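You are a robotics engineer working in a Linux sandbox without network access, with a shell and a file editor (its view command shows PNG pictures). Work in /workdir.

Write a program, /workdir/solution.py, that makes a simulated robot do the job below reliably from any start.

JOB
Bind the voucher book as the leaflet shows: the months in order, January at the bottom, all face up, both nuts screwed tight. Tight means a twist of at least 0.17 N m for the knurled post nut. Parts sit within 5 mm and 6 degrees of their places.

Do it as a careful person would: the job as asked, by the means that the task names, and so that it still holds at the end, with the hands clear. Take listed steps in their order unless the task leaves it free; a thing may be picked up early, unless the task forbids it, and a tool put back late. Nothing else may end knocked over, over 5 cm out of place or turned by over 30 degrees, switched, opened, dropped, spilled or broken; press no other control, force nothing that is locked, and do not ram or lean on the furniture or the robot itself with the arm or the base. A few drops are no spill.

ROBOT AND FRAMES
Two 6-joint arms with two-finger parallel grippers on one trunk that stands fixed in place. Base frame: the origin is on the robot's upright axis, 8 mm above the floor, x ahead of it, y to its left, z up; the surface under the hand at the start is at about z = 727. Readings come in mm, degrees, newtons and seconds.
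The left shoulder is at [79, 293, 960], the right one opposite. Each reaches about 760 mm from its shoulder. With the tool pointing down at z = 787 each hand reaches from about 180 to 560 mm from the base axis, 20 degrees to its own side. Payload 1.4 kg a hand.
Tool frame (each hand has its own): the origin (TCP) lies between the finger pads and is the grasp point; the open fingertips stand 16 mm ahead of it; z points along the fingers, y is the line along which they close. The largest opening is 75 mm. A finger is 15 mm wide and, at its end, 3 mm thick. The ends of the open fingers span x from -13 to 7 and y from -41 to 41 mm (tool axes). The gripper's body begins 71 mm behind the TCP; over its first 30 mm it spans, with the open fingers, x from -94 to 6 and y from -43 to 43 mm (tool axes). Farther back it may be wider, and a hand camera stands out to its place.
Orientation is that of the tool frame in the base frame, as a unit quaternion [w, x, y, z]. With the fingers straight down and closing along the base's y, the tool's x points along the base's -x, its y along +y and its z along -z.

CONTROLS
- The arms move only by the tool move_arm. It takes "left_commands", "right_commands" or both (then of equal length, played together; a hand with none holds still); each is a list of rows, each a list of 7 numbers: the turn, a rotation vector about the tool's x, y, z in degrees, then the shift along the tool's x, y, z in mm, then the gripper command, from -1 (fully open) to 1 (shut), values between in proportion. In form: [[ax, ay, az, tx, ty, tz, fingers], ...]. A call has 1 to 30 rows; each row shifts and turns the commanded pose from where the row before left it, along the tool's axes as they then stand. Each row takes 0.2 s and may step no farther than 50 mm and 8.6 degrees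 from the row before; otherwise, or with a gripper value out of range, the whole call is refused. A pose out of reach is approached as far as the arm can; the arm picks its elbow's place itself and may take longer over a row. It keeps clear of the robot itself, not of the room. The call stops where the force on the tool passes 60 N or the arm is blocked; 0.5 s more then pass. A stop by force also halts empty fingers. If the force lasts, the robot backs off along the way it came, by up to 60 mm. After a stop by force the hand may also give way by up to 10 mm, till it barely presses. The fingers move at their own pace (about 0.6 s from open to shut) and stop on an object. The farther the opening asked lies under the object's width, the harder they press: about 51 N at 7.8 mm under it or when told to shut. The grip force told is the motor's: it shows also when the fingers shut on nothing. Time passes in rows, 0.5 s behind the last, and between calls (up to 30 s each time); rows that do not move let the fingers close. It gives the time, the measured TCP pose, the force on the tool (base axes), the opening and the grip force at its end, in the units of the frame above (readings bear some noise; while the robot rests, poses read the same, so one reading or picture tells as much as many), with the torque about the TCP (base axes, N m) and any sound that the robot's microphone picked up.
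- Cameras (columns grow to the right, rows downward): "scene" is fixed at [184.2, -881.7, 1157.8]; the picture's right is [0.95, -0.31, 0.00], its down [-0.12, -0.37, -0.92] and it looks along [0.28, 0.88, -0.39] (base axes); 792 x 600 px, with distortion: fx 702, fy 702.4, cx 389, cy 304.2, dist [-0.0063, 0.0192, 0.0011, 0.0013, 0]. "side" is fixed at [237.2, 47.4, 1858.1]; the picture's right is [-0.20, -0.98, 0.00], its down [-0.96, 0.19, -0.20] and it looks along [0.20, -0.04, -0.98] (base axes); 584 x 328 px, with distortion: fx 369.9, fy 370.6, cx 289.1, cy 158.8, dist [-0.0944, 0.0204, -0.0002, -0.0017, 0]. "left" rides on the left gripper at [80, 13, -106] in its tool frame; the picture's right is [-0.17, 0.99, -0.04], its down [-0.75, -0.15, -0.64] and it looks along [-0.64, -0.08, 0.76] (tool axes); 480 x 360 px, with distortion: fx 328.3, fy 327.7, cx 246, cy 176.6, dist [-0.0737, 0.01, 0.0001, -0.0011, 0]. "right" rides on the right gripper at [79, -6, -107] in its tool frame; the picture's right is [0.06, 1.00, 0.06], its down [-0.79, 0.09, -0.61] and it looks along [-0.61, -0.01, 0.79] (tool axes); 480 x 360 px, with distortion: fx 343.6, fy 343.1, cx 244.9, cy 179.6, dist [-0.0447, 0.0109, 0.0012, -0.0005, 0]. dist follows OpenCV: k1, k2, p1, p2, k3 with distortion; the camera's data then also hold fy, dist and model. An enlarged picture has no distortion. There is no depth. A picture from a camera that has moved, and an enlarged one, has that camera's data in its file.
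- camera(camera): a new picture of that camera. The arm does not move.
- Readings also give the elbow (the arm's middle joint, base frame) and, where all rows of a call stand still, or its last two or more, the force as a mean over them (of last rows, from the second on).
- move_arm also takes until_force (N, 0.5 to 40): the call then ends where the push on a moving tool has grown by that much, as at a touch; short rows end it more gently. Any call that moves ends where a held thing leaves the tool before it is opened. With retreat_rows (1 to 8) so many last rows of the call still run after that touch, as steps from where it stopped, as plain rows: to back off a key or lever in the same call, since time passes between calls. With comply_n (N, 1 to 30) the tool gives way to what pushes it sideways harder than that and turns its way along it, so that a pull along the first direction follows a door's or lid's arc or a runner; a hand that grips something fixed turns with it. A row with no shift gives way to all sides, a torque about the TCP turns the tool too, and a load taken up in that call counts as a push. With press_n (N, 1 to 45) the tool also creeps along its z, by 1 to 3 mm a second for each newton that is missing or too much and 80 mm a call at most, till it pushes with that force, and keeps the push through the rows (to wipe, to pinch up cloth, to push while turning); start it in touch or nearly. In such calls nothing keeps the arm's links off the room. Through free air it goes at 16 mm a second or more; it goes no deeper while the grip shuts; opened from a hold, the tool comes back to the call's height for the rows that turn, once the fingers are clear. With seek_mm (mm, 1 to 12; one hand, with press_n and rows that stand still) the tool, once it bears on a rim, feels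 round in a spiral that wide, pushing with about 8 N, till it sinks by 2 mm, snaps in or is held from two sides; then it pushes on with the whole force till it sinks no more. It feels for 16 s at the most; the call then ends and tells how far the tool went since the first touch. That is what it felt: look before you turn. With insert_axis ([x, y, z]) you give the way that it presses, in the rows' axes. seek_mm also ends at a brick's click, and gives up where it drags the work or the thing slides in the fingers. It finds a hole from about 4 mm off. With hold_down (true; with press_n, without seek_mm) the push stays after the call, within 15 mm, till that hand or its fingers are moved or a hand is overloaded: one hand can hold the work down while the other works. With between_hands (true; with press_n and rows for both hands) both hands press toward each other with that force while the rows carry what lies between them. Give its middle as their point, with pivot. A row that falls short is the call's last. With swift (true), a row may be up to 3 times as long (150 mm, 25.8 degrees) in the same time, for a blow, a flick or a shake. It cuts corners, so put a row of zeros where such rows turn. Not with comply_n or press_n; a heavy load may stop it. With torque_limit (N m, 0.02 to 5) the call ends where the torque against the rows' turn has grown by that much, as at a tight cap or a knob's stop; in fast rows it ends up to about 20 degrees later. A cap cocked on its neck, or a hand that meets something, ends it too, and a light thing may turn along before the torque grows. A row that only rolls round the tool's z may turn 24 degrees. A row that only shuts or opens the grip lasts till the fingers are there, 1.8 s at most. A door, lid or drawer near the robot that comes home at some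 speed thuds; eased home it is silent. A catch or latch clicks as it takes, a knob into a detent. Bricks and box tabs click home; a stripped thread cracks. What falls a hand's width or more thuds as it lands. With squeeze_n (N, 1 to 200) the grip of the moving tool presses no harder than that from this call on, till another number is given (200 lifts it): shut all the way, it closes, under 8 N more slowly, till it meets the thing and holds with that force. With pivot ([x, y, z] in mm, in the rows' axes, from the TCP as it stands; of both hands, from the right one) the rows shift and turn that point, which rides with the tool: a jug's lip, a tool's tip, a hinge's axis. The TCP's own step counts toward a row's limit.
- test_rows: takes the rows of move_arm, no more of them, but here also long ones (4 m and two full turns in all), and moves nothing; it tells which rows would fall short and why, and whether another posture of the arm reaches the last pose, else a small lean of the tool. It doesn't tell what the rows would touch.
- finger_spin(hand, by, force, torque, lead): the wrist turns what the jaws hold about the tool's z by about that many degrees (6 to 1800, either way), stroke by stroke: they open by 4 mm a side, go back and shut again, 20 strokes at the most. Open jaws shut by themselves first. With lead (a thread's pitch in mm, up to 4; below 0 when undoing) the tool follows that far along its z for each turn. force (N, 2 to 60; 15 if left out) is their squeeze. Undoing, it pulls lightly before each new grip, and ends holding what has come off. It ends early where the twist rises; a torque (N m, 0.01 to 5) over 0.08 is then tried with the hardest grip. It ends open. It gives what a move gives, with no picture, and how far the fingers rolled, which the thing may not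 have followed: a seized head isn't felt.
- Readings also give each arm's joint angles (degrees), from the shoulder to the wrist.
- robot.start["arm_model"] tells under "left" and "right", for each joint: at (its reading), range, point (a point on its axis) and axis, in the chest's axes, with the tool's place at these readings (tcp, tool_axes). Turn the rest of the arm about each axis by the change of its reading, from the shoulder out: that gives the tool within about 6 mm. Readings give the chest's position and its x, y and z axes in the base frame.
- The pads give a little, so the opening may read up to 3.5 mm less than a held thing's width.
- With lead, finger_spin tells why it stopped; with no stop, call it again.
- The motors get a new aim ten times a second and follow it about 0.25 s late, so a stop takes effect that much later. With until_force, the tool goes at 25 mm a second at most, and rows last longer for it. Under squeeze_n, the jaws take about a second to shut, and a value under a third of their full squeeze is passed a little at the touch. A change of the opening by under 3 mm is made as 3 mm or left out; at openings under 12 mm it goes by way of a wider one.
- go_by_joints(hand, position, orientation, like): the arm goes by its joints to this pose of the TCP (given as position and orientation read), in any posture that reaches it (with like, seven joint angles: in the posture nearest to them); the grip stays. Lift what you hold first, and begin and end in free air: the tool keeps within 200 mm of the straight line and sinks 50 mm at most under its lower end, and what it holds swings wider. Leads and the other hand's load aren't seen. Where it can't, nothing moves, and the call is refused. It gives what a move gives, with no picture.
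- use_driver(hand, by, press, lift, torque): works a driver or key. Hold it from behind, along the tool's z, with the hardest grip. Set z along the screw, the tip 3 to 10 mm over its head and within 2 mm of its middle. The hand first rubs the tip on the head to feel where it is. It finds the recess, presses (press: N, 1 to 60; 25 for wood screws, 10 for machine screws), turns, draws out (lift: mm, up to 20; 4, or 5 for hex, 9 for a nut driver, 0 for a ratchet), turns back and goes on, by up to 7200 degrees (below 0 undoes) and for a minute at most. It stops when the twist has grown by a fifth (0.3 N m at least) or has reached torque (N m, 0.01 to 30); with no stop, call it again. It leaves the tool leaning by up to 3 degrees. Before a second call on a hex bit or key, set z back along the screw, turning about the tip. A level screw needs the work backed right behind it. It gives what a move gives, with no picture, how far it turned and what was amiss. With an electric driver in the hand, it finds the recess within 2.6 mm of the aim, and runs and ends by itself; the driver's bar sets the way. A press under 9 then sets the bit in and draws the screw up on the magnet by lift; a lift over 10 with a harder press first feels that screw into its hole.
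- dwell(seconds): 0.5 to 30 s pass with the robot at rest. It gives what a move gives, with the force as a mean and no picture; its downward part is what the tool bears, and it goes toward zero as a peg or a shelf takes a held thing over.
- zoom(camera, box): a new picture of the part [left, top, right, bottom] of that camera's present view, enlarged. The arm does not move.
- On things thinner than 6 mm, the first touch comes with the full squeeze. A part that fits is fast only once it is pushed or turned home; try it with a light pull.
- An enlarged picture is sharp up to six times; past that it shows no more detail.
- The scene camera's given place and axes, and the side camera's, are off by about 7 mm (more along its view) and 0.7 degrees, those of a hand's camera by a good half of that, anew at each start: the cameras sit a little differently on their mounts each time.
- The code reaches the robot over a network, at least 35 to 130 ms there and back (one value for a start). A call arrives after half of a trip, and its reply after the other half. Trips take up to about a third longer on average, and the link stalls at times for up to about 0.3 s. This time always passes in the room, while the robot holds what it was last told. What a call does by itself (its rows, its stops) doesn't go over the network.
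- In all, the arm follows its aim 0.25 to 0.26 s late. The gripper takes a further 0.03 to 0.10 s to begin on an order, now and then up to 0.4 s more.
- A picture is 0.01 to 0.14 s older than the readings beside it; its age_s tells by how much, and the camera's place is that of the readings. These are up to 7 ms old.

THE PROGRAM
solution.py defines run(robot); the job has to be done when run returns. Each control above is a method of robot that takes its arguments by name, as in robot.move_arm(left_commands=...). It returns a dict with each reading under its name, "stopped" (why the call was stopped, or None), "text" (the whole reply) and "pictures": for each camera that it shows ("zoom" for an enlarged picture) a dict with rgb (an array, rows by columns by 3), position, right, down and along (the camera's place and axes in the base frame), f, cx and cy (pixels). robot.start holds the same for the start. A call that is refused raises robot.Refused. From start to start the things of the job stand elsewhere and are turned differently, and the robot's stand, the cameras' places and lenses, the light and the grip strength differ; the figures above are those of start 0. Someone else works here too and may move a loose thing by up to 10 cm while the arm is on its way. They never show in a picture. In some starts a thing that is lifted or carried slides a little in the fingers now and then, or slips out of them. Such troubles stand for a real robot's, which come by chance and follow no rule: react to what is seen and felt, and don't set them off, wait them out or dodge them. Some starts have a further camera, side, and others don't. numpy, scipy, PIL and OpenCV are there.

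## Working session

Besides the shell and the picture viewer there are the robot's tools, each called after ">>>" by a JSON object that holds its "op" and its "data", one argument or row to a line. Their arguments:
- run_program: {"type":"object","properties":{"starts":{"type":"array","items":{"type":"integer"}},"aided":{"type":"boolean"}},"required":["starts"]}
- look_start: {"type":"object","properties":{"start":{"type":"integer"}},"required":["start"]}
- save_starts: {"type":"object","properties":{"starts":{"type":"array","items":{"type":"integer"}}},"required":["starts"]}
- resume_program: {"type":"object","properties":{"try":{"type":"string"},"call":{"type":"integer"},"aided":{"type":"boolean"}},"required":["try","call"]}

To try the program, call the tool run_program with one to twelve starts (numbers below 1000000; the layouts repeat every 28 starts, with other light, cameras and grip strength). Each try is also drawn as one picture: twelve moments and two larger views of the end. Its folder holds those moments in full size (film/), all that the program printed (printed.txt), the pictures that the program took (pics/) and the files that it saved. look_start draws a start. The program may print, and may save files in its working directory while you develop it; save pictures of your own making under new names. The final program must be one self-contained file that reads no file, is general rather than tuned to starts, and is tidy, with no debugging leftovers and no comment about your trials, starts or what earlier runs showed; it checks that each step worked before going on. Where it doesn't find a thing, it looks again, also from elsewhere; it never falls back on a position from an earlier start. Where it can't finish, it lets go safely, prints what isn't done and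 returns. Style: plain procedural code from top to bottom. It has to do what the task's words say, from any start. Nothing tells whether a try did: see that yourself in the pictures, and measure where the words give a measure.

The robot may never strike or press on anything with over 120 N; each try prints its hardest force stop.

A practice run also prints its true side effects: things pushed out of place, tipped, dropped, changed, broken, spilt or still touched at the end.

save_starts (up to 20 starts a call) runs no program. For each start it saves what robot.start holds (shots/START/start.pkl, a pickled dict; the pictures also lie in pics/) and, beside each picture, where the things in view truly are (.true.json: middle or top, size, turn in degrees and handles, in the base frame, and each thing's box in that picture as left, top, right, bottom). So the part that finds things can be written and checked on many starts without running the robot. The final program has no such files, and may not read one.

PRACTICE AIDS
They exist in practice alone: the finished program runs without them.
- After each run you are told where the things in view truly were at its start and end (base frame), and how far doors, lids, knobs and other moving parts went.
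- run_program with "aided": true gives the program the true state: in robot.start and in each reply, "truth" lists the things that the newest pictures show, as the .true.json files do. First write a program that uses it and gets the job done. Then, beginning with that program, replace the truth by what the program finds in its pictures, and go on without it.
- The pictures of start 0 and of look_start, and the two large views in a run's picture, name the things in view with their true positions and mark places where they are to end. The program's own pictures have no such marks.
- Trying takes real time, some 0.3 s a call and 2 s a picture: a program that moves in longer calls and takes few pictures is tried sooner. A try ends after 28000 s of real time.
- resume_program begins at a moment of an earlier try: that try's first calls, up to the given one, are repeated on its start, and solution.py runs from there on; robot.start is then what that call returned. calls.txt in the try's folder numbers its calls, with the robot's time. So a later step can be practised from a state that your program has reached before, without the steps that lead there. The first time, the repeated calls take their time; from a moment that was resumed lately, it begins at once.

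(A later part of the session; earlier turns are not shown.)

```bash
cd /workdir && cat src/f_room.py src/g_plan.py
```

```text
# ---------------------------------------------------------------- keeping clear

def stack_height(w):
    return sum(SIZE[kind_of(name)][2] for name in w["bound"] if name not in NUTS)


def blocks(w, name):
    """A part as boxes, each given by its lowest and its highest corner, at nominal size."""
    length, width, height = SIZE[kind_of(name)]
    a, b = length / 2, width / 2
    if name == "rack":
        return [((-a, -b, -height), (RAIL_WIDTH - a, b, 0)), ((a - RAIL_WIDTH, -b, -height), (a, b, 0)),
                ((-a, -6, -height), (a, 6, -4))]
    spans = [((-a, -b, -height), (a, b, 0))]
    if name in MONTHS:
        y = 18 * (MONTHS.index(name) % 3 - 1)
        spans.append(((a, y - 8, -height), (a + 12, y + 8, 0)))
    if name == "back":
        half = 13 if "bar" in w["bound"] else 7
        spans += [((x - half, y - half, 0), (x + half, y + half, z + half)) for x, y, z in POSTS]
        spans.append(((-66, -29, 0), (75, 29, stack_height(w))))
    return spans


def room(w, *without):
    """The boxes of all other parts: the matrices that lead into them, their half sizes and their owners."""
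    boxes = [(inv(pose @ frame(None, np.add(low, high) * w["scale"] / 2)), np.subtract(high, low) * w["scale"] / 2, name)
             for name, pose in w["parts"].items() if name not in without for low, high in blocks(w, name)]
    return [np.array(column) for column in zip((frame(None, (0, 0, 0)), np.zeros(3), "floor"), *boxes)]


def distances(boxes, pose, balls):
    """From each box to the nearest of some balls (x, y, z, radius) that ride on a pose."""
    into, halves, _ = boxes
    beyond = np.abs(apply(pose, balls[:, :3]) @ into[:, :3, :3].transpose(0, 2, 1) + into[:, None, :3, 3]) - halves[:, None]
    return (norm(np.maximum(beyond, 0)) + np.minimum(beyond.max(2), 0) - balls[:, 3]).min(1)


def neighbours(w, name, reach):
    """The loose parts round a part, nearest first."""
    pose, boxes = w["parts"][name], room(w, name)
    owners = dict.fromkeys(boxes[2][distances(boxes, pose, part_balls(w, name)).argsort()].tolist())
    return [other for other in owners
            if other in ORDER and other not in w["bound"] and norm((w["parts"][other] - pose)[:3, 3]) < reach]


@functools.lru_cache(None)
def hand_balls(gap):
    balls = [(x, y, -75, 14) for x in (-80, -56, -32, -8) for y in (-36, -12, 12, 36)]
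    balls += [(-44, 0, z, radius) for z, radius in ((-105, 36), (-135, 36), (-170, 48))]
    balls += [(x, 0, -115, 12) for x in range(0, 80, 12)] + [(92, y, -116, 19) for y in (-8, 8)]
    for z, side in itertools.product((14.5, 11, 7, 2, -4, -11, -19, -28, -38, -52), (-1, 1)):
        radius = np.interp(z, (-48, -14, 16), (19, 5, 3)) / 2
        rear = np.interp(z, (-45, -32, -5, 16), (-94, -61, -25, -4.5)) + 1.4 * radius
        balls += [(x, side * (gap / 2 + radius), z, radius)
                  for x in np.linspace(rear, 7 - radius, 2 + int(-rear / (4 + radius)))]
    return np.array(balls)


def part_balls(w, name):
    length, width, height = SIZE[kind_of(name)]
    xs = np.linspace(-length / 2, length / 2 + 12 * (name in MONTHS), 2 + length // 10)
    ys = np.linspace(-width / 2, width / 2, 2 + width // 10)
    return np.array([(x, y, 2 - height, 0) for x in xs for y in ys]) * w["scale"]


def clearance(w, hand, boxes, pose, gap):
    """How far a hand at this pose, and what it holds, is from the boxes and the table."""
    bodies = [(pose, hand_balls(round(gap)))]
    if w[hand]["load"]:
        bodies.append((pose @ w[hand]["held"], part_balls(w, w[hand]["load"])))
    return min(min(distances(boxes, at, balls).min(), (apply(at, balls[:, :3])[:, 2] - balls[:, 3]).min() - w["table"])
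               for at, balls in bodies)


def raised(arm, pose, z):
    """The pose lifted to a height, and drawn in or out as far as the reach demands."""
    inward = (arm["base"] - pose[:3, 3]) * (1, 1, 0)
    options = [shifted(pose, UP * max(0, z - pose[2, 3]) + inward * step / norm(inward))
               for step in (0, 10, 20, -20, 35, -40, 50, 70, -70)]
    return max(options, key=lambda option: min(2, slack(arm, option)))


def travel(w, hand, goal, gap=None):
    """Goes to a pose in free air by the lowest way that keeps clear."""
    arm, start, boxes = w[hand], aimed(w, hand), room(w, w[hand]["load"])
    gaps = (opening(w, hand), opening(w, hand) if gap is None else gap)
    needed = min(12, clearance(w, hand, boxes, start, gaps[0]) - 1, clearance(w, hand, boxes, goal, gaps[1]) - 1)
    ways = []
    for height in (0, 70, 120, 175, 230):
        stops = [start, raised(arm, start, w["table"] + height), raised(arm, goal, w["table"] + height), goal]
        way = [pose for a, b in zip(stops, stops[1:]) if not np.allclose(a, b) for pose in swing(arm, a, b, 20)]
        ways.append((min(clearance(w, hand, boxes, pose, gaps[1]) for pose in way + [goal]), way))
        if ways[-1][0] >= needed:
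            break
    follow(w, hand, max(ways, key=lambda rated: rated[0])[1][:-1] + [goal], gap)
    trim(w, hand)


def use(w, hand):
    """Parks the other arm."""
    other = HANDS[hand == "left"]
    if norm(aimed(w, other)[:3, 3] - park_pose(w, other)[:3, 3]) > 30:
        travel(w, other, park_pose(w, other))


# ---------------------------------------------------------------- planning

def grasp(w, kind, heading, pitch, along=0.0, lean=0.0):
    """The tool's pose on a part, with the fingertips as low as its underside."""
    pose = tool_pose((0, 0, 0), heading, 0, lean) @ frame(rot(y=pitch))
    pinch = apply(pose, (0, 0, 12))
    lowest = apply(pose, [(x, y * SIZE[kind][1], 16) for x in (-4.5, 7) for y in (-0.5, 0.5)])[:, 2].min()
    return shifted(pose, rot(z=heading) @ (along * w["scale"], 0, 0) - (*pinch[:2], lowest + SIZE[kind][2] * w["scale"]))


def binding_grasps(w, kind):
    """The grasps by which a part is put on the posts, with the camera looking down on it."""
    if kind == "nut":
        return [grasp(w, kind, heading, 0) @ frame(None, (0, 0, -2)) for heading in range(0, 360, 30)]
    return [grasp(w, kind, heading, 25, -10) for heading in ((0, 180) if kind == "bar" else (0,))]


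def carrying_grasps(w, kind):
    """The grasps by which a part may be moved on the table, surest first."""
    if kind == "back":
        height = max(85, stack_height(w) + 18) * w["scale"]
        return [tool_pose((x * w["scale"], y * w["scale"], height), heading, pitch)
                for pitch in (-30, -45, -10) for heading in (-100, -80, -125, -55, 90) for x, y, _ in POSTS]
    if kind == "nut":
        return [grasp(w, kind, heading, pitch) for pitch in (0, -20, 25, -40) for heading in range(0, 360, 30)]
    ways = [(0, 0, 0), (15, 0, 0), (-15, 0, 0), (25, 0, 0), (-28, 0, 0), (0, -22, 0), (0, 22, 0), (-28, 15, 0),
            (-41, 15, 0), (-43, 30, 0)]
    if kind == "bar":
        ways += [(pitch, along, side * 10) for pitch, along in ((0, 0), (-28, 0), (-40, 20)) for side in (-1, 1)]
    return [grasp(w, kind, heading, *way) for way in ways for heading in (0, 180)]


def dragging_grasps(w, kind):
    """The grasps at the very end of a part, by which it may be drawn along the table."""
    ways = [] if kind in ("nut", "back") else [(-35, 16), (-41, 10), (-45, 6), (-48, 5)]
    return [grasp(w, kind, heading, pitch, SIZE[kind][0] / 2 - inset) for pitch, inset in ways for heading in (0, 180)]


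def spread(w, kind):
    """How wide the fingers open round a part."""
    return 36 if kind == "back" else round(min(FULL_OPENING, SIZE[kind][1] * w["scale"] + 15))


def in_reach(arm, tool):
    return min(slack(arm, tool), slack(arm, shifted(tool, LIFT * UP)))


def can_grip(w, hand, name, tool, boxes, margin=0):
    return (in_reach(w[hand], tool) > 3 + margin
            and distances(boxes, tool, hand_balls(spread(w, kind_of(name)))).min() > 1 + 0.7 * margin)


def suits_binding(w, book, margin=0):
    """Whether the binding hand can thread parts and turn nuts on a back at this pose."""
    arm, top, grip = w[BINDER], shifted(book, POSTS[0, 2] * w["scale"] * UP), binding_grasps(w, "bundle")[0]
    tools = [top @ frame(rot(z=turn), step) @ grip for turn, step in ((0, (0, 0, -50)), (0, (0, 0, 30)), (-15, (35, 0, 20)), (0, (0, -55, 20)))]
    tools += [nut_pose(w, tip + height * UP, turn) for tip in apply(book, POSTS * w["scale"])
              for height, turn in ((50, STROKE / 2), (20, 0), (20, -STROKE / 2))]
    return all(slack(arm, tool) > 2 + margin for tool in tools)


def nut_pose(w, position, turn=0.0):
    return tool_pose(position, bearing(w[BINDER]["base"] - position) + turn)


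def free_spots(w, name, rating, suits):
    """Poses on the table, lowest rating first, that suit and leave room round the part."""
    boxes, balls, z = room(w, name), part_balls(w, name), resting(w, kind_of(name))
    spots = [hinge("z", yaw, (x, y, z)) for y in range(-360, 390, 30) for x in range(280 + abs(y) // 5, 600, 25)
             for yaw in range(-180, 180, 15)]
    for spot in sorted(spots, key=rating):
        if suits(spot) and distances(boxes, spot, balls).min() > 14:
            yield spot


def plan_carry(w, hand, name, rating, suits):
    """A grasp and a free spot for moving a part with this hand, or None."""
    pose, boxes = w["parts"][name], room(w, name)
    grips = [grip for grip in carrying_grasps(w, kind_of(name)) if can_grip(w, hand, name, pose @ grip, boxes)]
    for grip in grips[:6]:
        for spot in free_spots(w, name, rating, lambda spot: can_grip(w, hand, name, spot @ grip, boxes, 5) and suits(spot)):
            return grip, spot
    return None


def plan_handover(w, hand, name, grips):
    """A move after which the binding hand can take the part by one of these grasps."""
    pose, boxes = w["parts"][name], room(w, name)

    def effort(spot):
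        from_book = norm(spot[:3, 3] - w["parts"]["back"][:3, 3])
        return norm(spot[:3, 3] - pose[:3, 3]) + abs(rotvec(inv(pose) @ spot)[2]) - min(from_book, 180)

    return plan_carry(w, hand, name, effort,
                      lambda spot: any(can_grip(w, BINDER, name, spot @ grip, boxes, 10) for grip in grips))


def plan_book(w, hand):
    """A move that brings the back well within the binding hand's reach and away from the other parts."""
    boxes, balls = room(w, "back"), part_balls(w, "back")

    def hindrance(spot):
        if not -135 < bearing(spot[:3, 0]) < -45 or spot[1, 3] < 0:
            return 1000
        return spot[0, 3] + 0.9 * abs(spot[1, 3] - 240) - 2 * min(40, distances(boxes, spot, balls).min())

    return plan_carry(w, hand, "back", hindrance, lambda spot: suits_binding(w, spot, 8))


def plan_aside(w, hand, name, other):
    """A move that takes a part out of the way of another one."""
    pose, keep_off = w["parts"][name], np.array([w["parts"][other][:2, 3], w["parts"]["back"][:2, 3], (430, -40)])

    def effort(spot):
        crowding = np.maximum(0, 220 - norm(keep_off - spot[:2, 3])).sum()
        return norm(spot[:3, 3] - pose[:3, 3]) + abs(rotvec(inv(pose) @ spot)[2]) + 3 * crowding

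    return plan_carry(w, hand, name, effort, lambda spot: norm(spot[:2, 3] - keep_off[0]) > 240)


def plan_drag(w, hand, name):
    """A grasp and a spot for drawing a far part nearer; or None."""
    pose, boxes, balls = w["parts"][name], room(w, name), part_balls(w, name)
    inward, tightest = w[hand]["base"] - pose[:3, 3], min(4, distances(boxes, pose, balls).min() - 0.5)
    grips = [grip for grip in dragging_grasps(w, kind_of(name)) if can_grip(w, hand, name, pose @ grip, boxes)]
    if not grips or on_rack(w, name):
        return None

    def free(spot):
        return distances(boxes, spot, balls).min() > tightest and can_grip(w, hand, name, spot @ grips[0], boxes)

    ways = [[shifted(pose, length * rot(z=bearing(inward) + slant)[:, 0]) for length in range(10, int(norm(inward[:2])) - 610, 10)]
            for slant in (0, -20, 20)]
    way = max((list(itertools.takewhile(free, way)) for way in ways), key=len)
    return (grips[0], way[-1]) if len(way) >= 3 else None


def blade(w, hand, point, normal, depth, lean, roll):
    """The pose at which the shut fingers, leaning outward, touch an upright face at a point of its foot.

    With a roll, it is their front corner that reaches the point.
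    """
    side = 1 if lean > 0 else -1
    pose = tool_pose(point, bearing(point - w[hand]["base"]) - 90 * side, 0, lean)
    if roll:
        return pose @ hinge("z", side * roll) @ frame(None, (-6.5, -2.5 * side, -15.5))
    pose, balls = pose @ frame(None, (0, -3 * side, -16)), hand_balls(0)
    centres = apply(pose, balls[:, :3]) - point
    low = centres[:, 2] - balls[:, 3] < depth
    return shifted(pose, -normal * (centres[low] @ normal - balls[low, 3]).min())


def on_rack(w, name):
    pose, rack = w["parts"][name], w["parts"].get("rack")
    return (rack is not None and name in ("cover", "bar") and pose[2, 3] > resting(w, name) + 4 - tilt(pose)
            and abs(apply(inv(rack), pose[:3, 3])[1]) < 60 * w["scale"] and norm(pose[:3, 3] - rack[:3, 3]) < 100)


def pushes(w, hand, name):
    """Ways to push a part: the touch's point and normal in its frame, the fingers' roll, and the poses that it runs through."""
    kind, scale = kind_of(name), w["scale"]
    a, b, height = np.array(SIZE[kind]) * scale / (2, 2, 1)
    pose = levelled(w["parts"][name], w["parts"][name][2, 3])
    if on_rack(w, name):
        rack = w["parts"]["rack"]
        far = np.sign(pose[:3, 1] @ rack[:3, 1])
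        x = np.clip(apply(inv(pose), rack[:3, 3])[0], -8, 8)
        yield (np.array([x, far * b, 1 - 0.9 * height]), np.array([0, far, 0]), 0,
               [shifted(pose, -rack[:3, 1] * step) for step in range(0, 150, 10)])
        return

    def slide(point, force):
        spin = np.cross(point, force)[2] / (0.65 * math.hypot(a, b)) ** 2
        share = 10 / norm(force + np.cross(spin * UP, point))
        return hinge("z", math.degrees(spin * share), force * share)

    touches = [((x * a, side * b), (0, side)) for side in (-1, 1) for x in (0, -0.2, 0.2, -0.45, 0.45, -0.8, 0.8)]
    touches += [((side * a, y * b), (side, 0)) for side in (-1, 1) for y in ((0,) if b < 20 else (-0.6, 0, 0.6))
                if side < 0 or name not in MONTHS or abs(y * b / 18 - (MONTHS.index(name) % 3 - 1)) > 0.5]
    for (point, normal), slant in itertools.product(touches, (0, -20, 20)):
        point, normal = np.r_[point, -height], np.r_[normal, 0]
        step = slide(point, rot(z=slant) @ -normal)
        yield point, normal, 0, list(itertools.accumulate([pose] + [step] * (9 if normal[0] else 11), np.matmul))
    for point in hole_points(w, kind, 0.25):
        inward = (w[hand]["base"] - apply(pose, point)) * (1, 1, 0) @ pose[:3, :3]
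        if norm(inward) > 660 and kind != "nut":
            step = slide(point, inward / norm(inward))
            yield point, -inward / norm(inward), 33, [pose, pose @ step, pose @ step @ step]


def plan_push(w, hand, name, bold):
    """A push that brings a part nearer or frees it, or None.

    It is given by the tool's way, the part's pose after it, and how far below that way the soft arm is to aim.
    A bold push may nudge other parts.
    """
    kind, boxes, balls, arm = kind_of(name), room(w, name), part_balls(w, name), w[hand]
    grips, racked = carrying_grasps(w, kind), on_rack(w, name)
    others = room(w, name, "rack") if racked else boxes
    far_grips = [grasp(w, kind, heading, *way) for heading in (0, 180) for way in ((0, 0), (-41, 15))]

    def settled(pose):
        rests = racked and apply(inv(w["parts"]["rack"]), pose[:3, 3])[1] > -43 * w["scale"]
        return levelled(pose, resting(w, kind) + rests * SIZE["rack"][2] * w["scale"])

    def trouble(pose):
        beyond = 18 - max(slack(w[h], shifted(pose @ grip, LIFT * UP)) for h in HANDS for grip in far_grips)
        remote = min(norm((apply(pose, hole_points(w, kind)) - w[h]["base"])[:, :2]).min() for h in HANDS) - 640
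        return max(0, beyond) + 2 * max(0, remote) + max(0, 14 - distances(others, pose, balls).min())

    start = settled(w["parts"][name])
    tightest, now, options = min(3, distances(others, start, balls).min() - 0.5), trouble(start), []
    for point, normal, roll, poses in pushes(w, hand, name):
        touches = 0
        for count, pose in enumerate(map(settled, poses[1:]), 2):
            touches += distances(others, pose, balls).min() < tightest
            if touches > 3 * bold or pose[0, 3] < 280:
                break
            fallen = pose[2, 3] < start[2, 3] - 1
            if count > 2 and not (fallen and distances(boxes, pose, balls).min() < 0):
                cost = trouble(pose) + count / 2 + 3 * touches + 50 * (fallen and kind == "bar") + roll / 3
                options.append((cost, point, normal, roll, poses[:count], pose))
    plans = []
    for cost, point, normal, roll, poses, end in sorted(options, key=lambda option: option[0]):
        if len(plans) >= 12 or cost > now + 40:
            break
        path = [(apply(pose, point), pose[:3, :3] @ normal) for pose in [poses[0] @ frame(None, (0 if roll else 7) * normal)] + poses]
        # The fingers' sloping rear edge rides up on a part, unless they stand steeply.
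        sideways = math.sin(math.radians(bearing(path[0][1]) - bearing(path[0][0] - arm["base"])))
        leans = [15, 25, 35, 42, 48, 52, 55, 58, 60, -15, -25] + [-35, -42, -48, -52, -55] * (abs(sideways) < 0.45)
        for lean in math.copysign(1, sideways) * np.array(leans):
            if in_reach(arm, blade(w, hand, *path[0], -point[2], lean, roll)) < 0:
                continue
            way = [blade(w, hand, *touch, -point[2], lean, roll) for touch in path]
            if (all(slack(arm, tool) > 0 for tool in way)
                    and all(distances(others, tool, hand_balls(0)).min() > 1 for tool in way[:2 if bold else None])):
                grippable = any(can_grip(w, h, name, end @ grip, boxes, 6) for h in HANDS for grip in grips)
                plans.append((cost - 45 * grippable, way, end, 14 if roll else 2))
                break
    best = min(plans, key=lambda plan: plan[0], default=None)
    return best[1:] if best and best[0] < now - 4 else None


def steps(w, name, hands):
    """What could be done next toward binding a part, best first: the deed, the hand, the part and the plan, or None."""
    kind, pose, boxes = kind_of(name), w["parts"][name], room(w, name)
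    hands = sorted(hands, key=lambda hand: norm(pose[:3, 3] - w[hand]["base"]))
    if name == "back":
        yield from (("carry", hand, name, plan_book(w, hand)) for hand in sorted(hands, key=lambda hand: hand != BINDER))
    else:
        grips = [grip for grip in binding_grasps(w, kind) if can_grip(w, BINDER, name, pose @ grip, boxes)]
        if grips and BINDER in hands:
            yield "bind", BINDER, name, [min(grips, key=lambda grip: abs(joints(w[BINDER], pose @ grip)[0][5]))]
        for grips in (binding_grasps(w, kind), [grasp(w, kind, 0, pitch) for pitch in (0, -28)]):
            yield from (("carry", hand, name, plan_handover(w, hand, name, grips)) for hand in hands)
        yield from (("drag", hand, name, plan_drag(w, hand, name)) for hand in hands)
        yield from (("push", hand, name, plan_push(w, hand, name, bold)) for bold in (False, True) for hand in hands)
    for other in neighbours(w, name, 220):
        yield from (("carry", hand, other, plan_aside(w, hand, other, name)) for hand in hands)
    for other in neighbours(w, name, 150):
        yield from (("push", hand, other, plan_push(w, hand, other, False)) for hand in hands)
    yield "look", hands[0], name, [pose]


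def next_step(w, name, hands=HANDS):
    return next(step for step in steps(w, name, hands) if step[-1])
```

```bash
cd /workdir && cat src/h_look.py src/i_act.py
```

```text
# ---------------------------------------------------------------- looking

def survey(w, nudge=0.0):
    """Pictures of the whole table from both hands."""
    pictures = []
    for hand in HANDS:
        use(w, hand)
        travel(w, hand, park_pose(w, hand), FULL_OPENING)
        for pose in survey_poses(w, hand, nudge):
            follow(w, hand, swing(w[hand], aimed(w, hand), pose) + [pose])
            pictures.append(snap(w, hand))
    return pictures


def view_pose(w, hand, pose, distance):
    """A pose from which the hand's camera looks at a part as steeply and freely as it can."""
    arm, boxes, mount = w[hand], room(w), w[hand]["mount"]
    focus = apply(mount, np.array([0, -0.17, 1]) * distance)
    free = free_view(arm["lens"], mount, FULL_OPENING)
    ring = apply(pose, [(x, y, 0) for x in (-62, -30, 0, 30, 72) for y in (-28, 0, 28)])
    inward, options = bearing(arm["base"] - pose[:3, 3]), []
    for turn, pitch, lean in itertools.product(range(-120, 121, 20), (30, 15, 0, -15), range(0, 51, 10)):
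        tool = tool_pose(pose[:3, 3], inward + turn, 0, math.copysign(lean, turn)) @ frame(rot(y=pitch)) @ frame(None, -focus)
        camera = tool @ mount
        slant = math.degrees(math.acos((camera[2, 3] - pose[2, 3]) / norm(camera[:3, 3] - pose[:3, 3])))
        hidden = 1 - sample(free, pixels(arm["lens"], apply(inv(camera), ring))).mean()
        options.append((max(slant, 12) + 60 * hidden + 0.06 * norm(rotvec(inv(tool) @ aimed(w, hand))), tool))
    for _, tool in sorted(options, key=lambda option: option[0]):
        if slack(arm, tool) > 4 and clearance(w, hand, boxes, tool, FULL_OPENING) > 18:
            return tool
    return park_pose(w, hand) if distance > 400 else view_pose(w, hand, pose, distance + 50)


def by_the_posts(w, pose, reach=90):
    return norm(pose[:2, 3] - w["parts"]["back"][:2, 3]) < reach


def recognise(w, pictures, name, reach, turn=None):
    """Looks for a part in the pictures, round its last place, and notes its pose if it is there."""
    kind, last = kind_of(name), w["parts"][name]
    yaws = None if turn is None or kind == "nut" else bearing(last[:3, 0]) + np.arange(-turn, turn + 1, 3)
    lifts = [-3, 10]
    if by_the_posts(w, last):
        lifts += range(round((POSTS[0, 2] + 7) * w["scale"]), stack_height(w), -14)
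    heights = [last[2, 3]] + [resting(w, kind) + lift for lift in lifts if abs(resting(w, kind) + lift - last[2, 3]) > 5]
    if kind == "nut":
        heights = [resting(w, kind), topmost(w)[1][2, 3] + (SIZE[kind][2] - SIZE["bar"][2]) * w["scale"]]
    others = [(kind_of(other), pose) for other, pose in w["parts"].items() if other != name] + [topmost(w)]
    for z in heights:
        for found in candidates(w, pictures, kind, (*last[:2, 3], z), reach, 5, yaws):
            pose = found["pose"]
            on_book = by_the_posts(w, pose) and pose[2, 3] > topmost(w)[1][2, 3] + 3
            apart = [np.abs(pose - at)[:3, 3] / (18, 18, 4 if on_book else 12) for other, at in others if other == kind]
            if found["score"] < (0.6 if on_book or kind == "nut" else 0.7) or any(shares.max() < 1 for shares in apart):
                continue
            if pose[2, 3] > w["table"] + 45 and not on_book:
                continue
            if kind == "bundle" and not on_book:
                costs = month_costs(found["pictures"], pose, w["scale"])
                unmoved = norm(pose[:2, 3] - last[:2, 3]) < 25
                if costs[MONTHS.index(name)] > min(costs.min(), 2.5) + unmoved:
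                    continue
            log("SEEN", name, round(found["score"], 2), difference(last, pose))
            w["parts"][name] = pose
            return True
    return False


def wide_views(w, hand, pose):
    """Pictures of the surroundings of a pose, one after the other."""
    for step in ((0, 0, 0), (-50, 80, 0), (50, 80, 0), (50, -80, 0), (-50, -80, 0)):
        travel(w, hand, view_pose(w, hand, shifted(pose, step), 300), FULL_OPENING)
        yield snap(w, hand)


def look(w, hand, name, tool=None):
    """Finds a loose part from close by; if it has gone, searches round its place and then the whole table."""
    use(w, hand)
    for _ in range(3):
        last = w["parts"][name]
        travel(w, hand, view_pose(w, hand, last, 195) if tool is None else tool, FULL_OPENING)
        close, tool = [snap(w, hand)], None
        if recognise(w, close, name, 40, 24) or recognise(w, close, name, 130):
            if norm(w["parts"][name][:3, 3] - last[:3, 3]) < 35:
                for other in neighbours(w, name, 125):
                    if sample(close[0]["free"], project(close[0], apply(w["parts"][other], corners(kind_of(other), 1)))).sum() > 2:
                        recognise(w, close, other, 50, 30)
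                return
        elif not any(recognise(w, [picture], name, 190) for picture in wide_views(w, hand, last)):
            w["surveys"] += 1
            if w["surveys"] <= MOST_SURVEYS:
                w["parts"].update(find_parts(w, survey(w), [part for part in ORDER if part not in w["bound"]]))
            break
    raise RuntimeError(f"{name} wasn't where it had been")


def topmost(w):
    """The kind of the part on top of the book, and its pose."""
    layers = ["back"] + [name for name in w["bound"] if name not in NUTS]
    return kind_of(layers[-1]), shifted(w["parts"]["back"], stack_height(w) * w["scale"] * UP)


def look_at_book(w):
    """Finds the book by the part on top of it."""
    use(w, BINDER)
    for _ in range(3):
        kind, top = topmost(w)
        travel(w, BINDER, view_pose(w, BINDER, top, 300 - stack_height(w)), FULL_OPENING)
        for picture in itertools.chain([snap(w, BINDER)], wide_views(w, BINDER, top)):
            found = [result["pose"] for result in candidates(w, [picture], kind, top[:3, 3], 130, 5)
                     if result["score"] > 0.7 and post_contrast([picture], levelled(result["pose"], resting(w, "back")), w["scale"]) > 0.03]
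            if found:
                pose = min(found, key=lambda pose: norm(pose[:3, 3] - top[:3, 3]))
                log("BOOK", difference(top, pose))
                w["parts"]["back"] = levelled(pose, pose[2, 3] - stack_height(w) * w["scale"])
                if norm(pose[:3, 3] - top[:3, 3]) < 30:
                    return
                break
    raise RuntimeError("the book isn't to be seen")


# ---------------------------------------------------------------- moving parts on the table

def width_of(w, name):
    return (5.7 if name == "back" else SIZE[kind_of(name)][1]) * w["scale"]


def holds(w, hand, name):
    return -5.5 < opening(w, hand) - width_of(w, name) < 3 and w["reply"][hand + "_finger_force"] > 1.0


def bear(w, hand, least, most):
    """Moves the tool up or down till it presses on what is under it with between least and most newtons."""
    for _ in range(5):
        force = w["reply"][hand + "_wrist_force"][2]
        if least <= force <= most:
            return
        straight(w, hand, shifted(aimed(w, hand), np.clip((force - (least + most) / 2) / 3.5, -5, 4) * UP))


def take(w, hand, name, grip):
    """Grips a part lightly, with the fingertips barely touching the table."""
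    arm, kind, tool, width = w[hand], kind_of(name), w["parts"][name] @ grip, width_of(w, name)
    travel(w, hand, shifted(tool, LIFT * UP), spread(w, kind))
    straight(w, hand, shifted(tool, 14 * UP))
    trim(w, hand)
    straight(w, hand, shifted(tool, -DIG[kind] * UP), 6)
    bear(w, hand, -3, 3.2)
    fingers(w, hand, max(0, width - BITE[kind]), squeeze_n=SQUEEZE[kind])
    log("GRIP", name, hand, round(opening(w, hand) / w["scale"], 1), w["reply"][hand + "_finger_force"], (here(w, hand) - tool)[:3, 3], round(grip[2, 0], 2))
    if kind in ("bundle", "cover") and abs(opening(w, hand) - width) > 1.3:
        bowed = opening(w, hand) < width
        fingers(w, hand, width + 5, squeeze_n=15)
        fingers(w, hand, width - BITE[kind], squeeze_n=SQUEEZE[kind] * (0.65 if bowed else 1.5))
        log("GRIP AGAIN", round(opening(w, hand) / w["scale"], 1), w["reply"][hand + "_finger_force"])
    if not holds(w, hand, name):
        raise RuntimeError(f"the fingers missed {name}")
    arm.update(load=name, held=inv(grip))


def pick(w, hand, name, grip):
    take(w, hand, name, grip)
    over_posts = post_tips(w)[0, 2] + 20 - w["parts"][name][2, 3]
    among_posts = name != "back" and by_the_posts(w, w["parts"][name], 60)
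    straight(w, hand, shifted(w["parts"][name] @ grip, max(LIFT, over_posts * among_posts) * UP), 12)


def let_go(w, hand):
    """Opens the fingers and notes where that leaves the part."""
    arm, name = w[hand], w[hand]["load"]
    w["parts"][name], arm["load"] = levelled(here(w, hand) @ arm["held"], resting(w, kind_of(name))), None
    fingers(w, hand, spread(w, kind_of(name)))


def rise(w, hand, height=LIFT):
    straight(w, hand, raised(w[hand], aimed(w, hand), aimed(w, hand)[2, 3] + height), 20)


def put(w, hand, spot):
    tool = spot @ inv(w[hand]["held"])
    travel(w, hand, shifted(tool, LIFT * UP))
    straight(w, hand, tool, 8)
    let_go(w, hand)
    rise(w, hand)


def carry(w, hand, name, grip, spot):
    pick(w, hand, name, grip)
    put(w, hand, spot)


def drag(w, hand, name, grip, spot):
    take(w, hand, name, grip)
    straight(w, hand, shifted(spot @ grip, 3 * UP), 10)
    let_go(w, hand)
    rise(w, hand)


def push(w, hand, name, way, end, press):
    fingers(w, hand, 0, squeeze_n=200)
    travel(w, hand, shifted(way[0], LIFT * UP))
    straight(w, hand, shifted(way[0], 14 * UP))
    trim(w, hand)
    w["parts"][name] = end
    straight(w, hand, shifted(way[0], -press * UP), 6)
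    for pose in way[1:]:
        straight(w, hand, shifted(pose, -press * UP), 6)
        trim(w, hand, 0.3, (1, 1, 0))
    straight(w, hand, shifted(way[-1], 0.5 * (way[-2] - way[-1])[:3, 3] + 6 * UP))
    rise(w, hand)
    trim(w, hand)


# ---------------------------------------------------------------- binding

def see_load(w):
    """Measures how the part sits in the binding hand."""
    arm, picture = w[BINDER], snap(w, BINDER)
    kind, results = kind_of(arm["load"]), []
    for slide, turn in ((0, 0), (-7, 0), (7, 0), (0, 12), (0, -12), (-14, 0), (14, 0)):
        result = {"pose": picture["tool"] @ arm["held"] @ frame(rot(y=turn), (slide, 0, 0))}
        for _ in range(2):
            result = fit([picture], kind, w["scale"], result["pose"], 4, 4)
        results.append((min(result["score"], result["groups"][4:].max()), result["pose"]))
        if results[-1][0] > 0.85:
            break
    score, pose = max(results, key=lambda rated: rated[0])
    log("HELD", round(score, 2), difference(picture["tool"] @ arm["held"], pose))
    if score < 0.6:
        raise RuntimeError(f"{arm['load']} sits badly in the fingers")
    arm["held"] = inv(picture["tool"]) @ pose
    return picture


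def post_tips(w):
    return apply(w["parts"]["back"], POSTS * w["scale"])


def seat(w, kind, height):
    """The pose of a part whose holes are in line with the posts, with its underside at a height over their tips."""
    book, scale = w["parts"]["back"], w["scale"]
    return book @ frame(None, (0, (POSTS[0, 1] - HOLES[kind][0][1]) * scale, (POSTS[0, 2] + SIZE[kind][2]) * scale + height))


def peek_pose(w):
    """The pose nearest to threading from which both tips show past the fingers and the held part."""
    arm, name = w[BINDER], w[BINDER]["load"]
    free = free_view(arm["lens"], arm["mount"], opening(w, BINDER))
    for low, high in blocks(w, name):
        box = apply(inv(arm["mount"]) @ arm["held"], np.array(list(itertools.product(*zip(low, high)))) * w["scale"])
        cv2.fillConvexPoly(free, cv2.convexHull(pixels(arm["lens"], box).round().astype(np.int32)), 0)
    rings = np.array([tip + 7 * rot(z=angle)[:, 0] for tip in post_tips(w) for angle in range(0, 360, 45)])
    steps = [hinge("z", turn, (x, y, 0)) for turn in range(-25, 11, 5) for x in range(-60, 61, 6) for y in range(-70, 31, 5)]
    for step in sorted(steps, key=lambda step: norm(apply(step, POSTS) - POSTS).sum()):
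        tool = seat(w, kind_of(name), 12) @ step @ inv(arm["held"])
        if sample(free, pixels(arm["lens"], apply(inv(tool @ arm["mount"]), rings))).min() > 0.9 and slack(arm, tool) > 0:
            return tool
    raise RuntimeError("the posts can't be seen past the part")


def close_up(w, picture, point):
    """An enlarged picture round a point that the binding hand's camera sees."""
    half = np.array([60, 45])
    middle = np.clip(project(picture, point), half, picture["rgb"].shape[1::-1] - half)
    return snap(w, BINDER, (*middle - half, *middle + half))


def see_tips(w, picture):
    """Corrects the book's pose from the tips of its posts; their spacing tells how far away they are."""
    found = [find_tip(close_up(w, picture, guess), guess, w["scale"]) for guess in post_tips(w)]
    (near, far), scores = zip(*found)
    eye, stretch = picture["camera"][:3, 3], norm(POSTS[1] - POSTS[0]) * w["scale"] / norm(far - near)
    log("TIPS", np.array([near, far] - post_tips(w))[:, :2].ravel(), np.array(scores), round(80 / stretch, 1))
    if min(scores) < 0.27 or abs(stretch - 1) > 0.035:
        return False
    middle = eye + stretch * ((near + far) / 2 - eye)
    w["parts"]["back"] = hinge("z", bearing(far - near), middle) @ frame(None, -POSTS.mean(0) * w["scale"])
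    return True


def hole_offsets(w):
    """Where the lower ends of the held part's holes are, from the tips of the posts."""
    holes = hole_points(w, kind_of(w[BINDER]["load"]), 1)
    return apply(here(w, BINDER) @ w[BINDER]["held"], holes) - post_tips(w)


def feel_down(w, tool, depth, radius):
    """Lowers the tool in small circles, so that a hole that is a little off finds its post."""
    circles = [shifted(tool, radius * math.sin(math.pi * share) ** 0.5 * rot(z=900 * share)[:, 0] - depth * share * UP)
               for share in np.linspace(0.05, 0.999, 18)]
    follow(w, BINDER, circles)


def thread(w, name):
    """Brings the holes of the held part over both posts; tells whether that worked."""
    arm, kind = w[BINDER], kind_of(name)
    travel(w, BINDER, shifted(peek_pose(w), 16 * UP))
    for attempt in range(4):
        if attempt == 0:
            see_load(w)
        straight(w, BINDER, peek_pose(w), 15)
        trim(w, BINDER)
        if not see_tips(w, see_load(w)):
            return False
        for height in (8, 5, 3):
            straight(w, BINDER, seat(w, kind, height) @ inv(arm["held"]), 15)
            trim(w, BINDER, 0.5)
        log("OVER", hole_offsets(w).ravel())
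        feel_down(w, seat(w, kind, 2) @ inv(arm["held"]), 7, 1.2 + 0.5 * attempt)
        see_load(w)
        log("DOWN", hole_offsets(w).ravel())
        if hole_offsets(w)[:, 2].max() < -1.5:
            feel_down(w, seat(w, kind, -5) @ inv(arm["held"]), 9, 0.8)
            see_load(w)
            log("DEEP", hole_offsets(w).ravel())
            if hole_offsets(w)[:, 2].max() < -9.5:
                return True
        straight(w, BINDER, shifted(aimed(w, BINDER), (12 - hole_offsets(w)[:, 2].min()) * UP), 5)
    return False


def height_on_posts(w, name):
    """How far over its place on the stack a part is, at each of its holes; None if it isn't on both posts."""
    kind = kind_of(name)
    holes = apply(inv(w["parts"]["back"]) @ w["parts"][name], np.pad(HOLES[kind], ((0, 0), (0, 1))) * w["scale"]) / w["scale"]
    holes = holes[holes[:, 0].argsort()] - SIZE[kind][2] * UP
    if norm((holes - POSTS)[:, :2]).max() > 7:
        return None
    return holes[:, 2] - stack_height(w)


def in_place(w, name):
    heights = height_on_posts(w, name)
    log("HEIGHTS", heights)
    return heights is not None and heights.mean() < 4.5 and heights.max() < 7


def press_down(w, name):
    """Pushes a part that hangs on the posts down with the shut fingers, beginning at its higher end."""
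    book, scale, heights = w["parts"]["back"], w["scale"], height_on_posts(w, name)
    top = POSTS[heights.argmax()] * (0.6, 1, 1) + 20 * UP
    bottom = (0, POSTS[0, 1], max(stack_height(w) + SIZE[kind_of(name)][2] - 2, POSTS[0, 2] - 62))
    ways = [[book @ tool_pose(np.multiply(point, scale), heading) @ frame(None, (0, 0, -16)) for point in (top, bottom)]
            for heading in (-90, 90)]
    start, end = max(ways, key=lambda way: slack(w[BINDER], way[0]))
    use(w, BINDER)
    fingers(w, BINDER, 0, squeeze_n=200)
    travel(w, BINDER, start)
    w["parts"][name] = shifted(w["parts"][name], -heights.mean() * scale * UP)
    straight(w, BINDER, end, 5, until_force=35)
    straight(w, BINDER, shifted(end, (start[2, 3] - end[2, 3]) * UP))


def lay_on(w, name):
    """Threads the held part, leads it down the posts, lets go and tells whether it lies on the stack."""
    arm, kind = w[BINDER], kind_of(name)
    if not thread(w, name):
        free_hands(w)
        look_at_book(w)
        return False
    room_left = (POSTS[0, 2] - stack_height(w)) * w["scale"]
    depth = min(room_left - 2, 60)
    straight(w, BINDER, seat(w, kind, -depth) @ inv(arm["held"]), 6)
    let_go(w, BINDER)
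    w["parts"][name] = seat(w, kind, -room_left)
    rise(w, BINDER, depth + 24)
    return recognise(w, [snap(w, BINDER)], name, 14, 6) and in_place(w, name)
```

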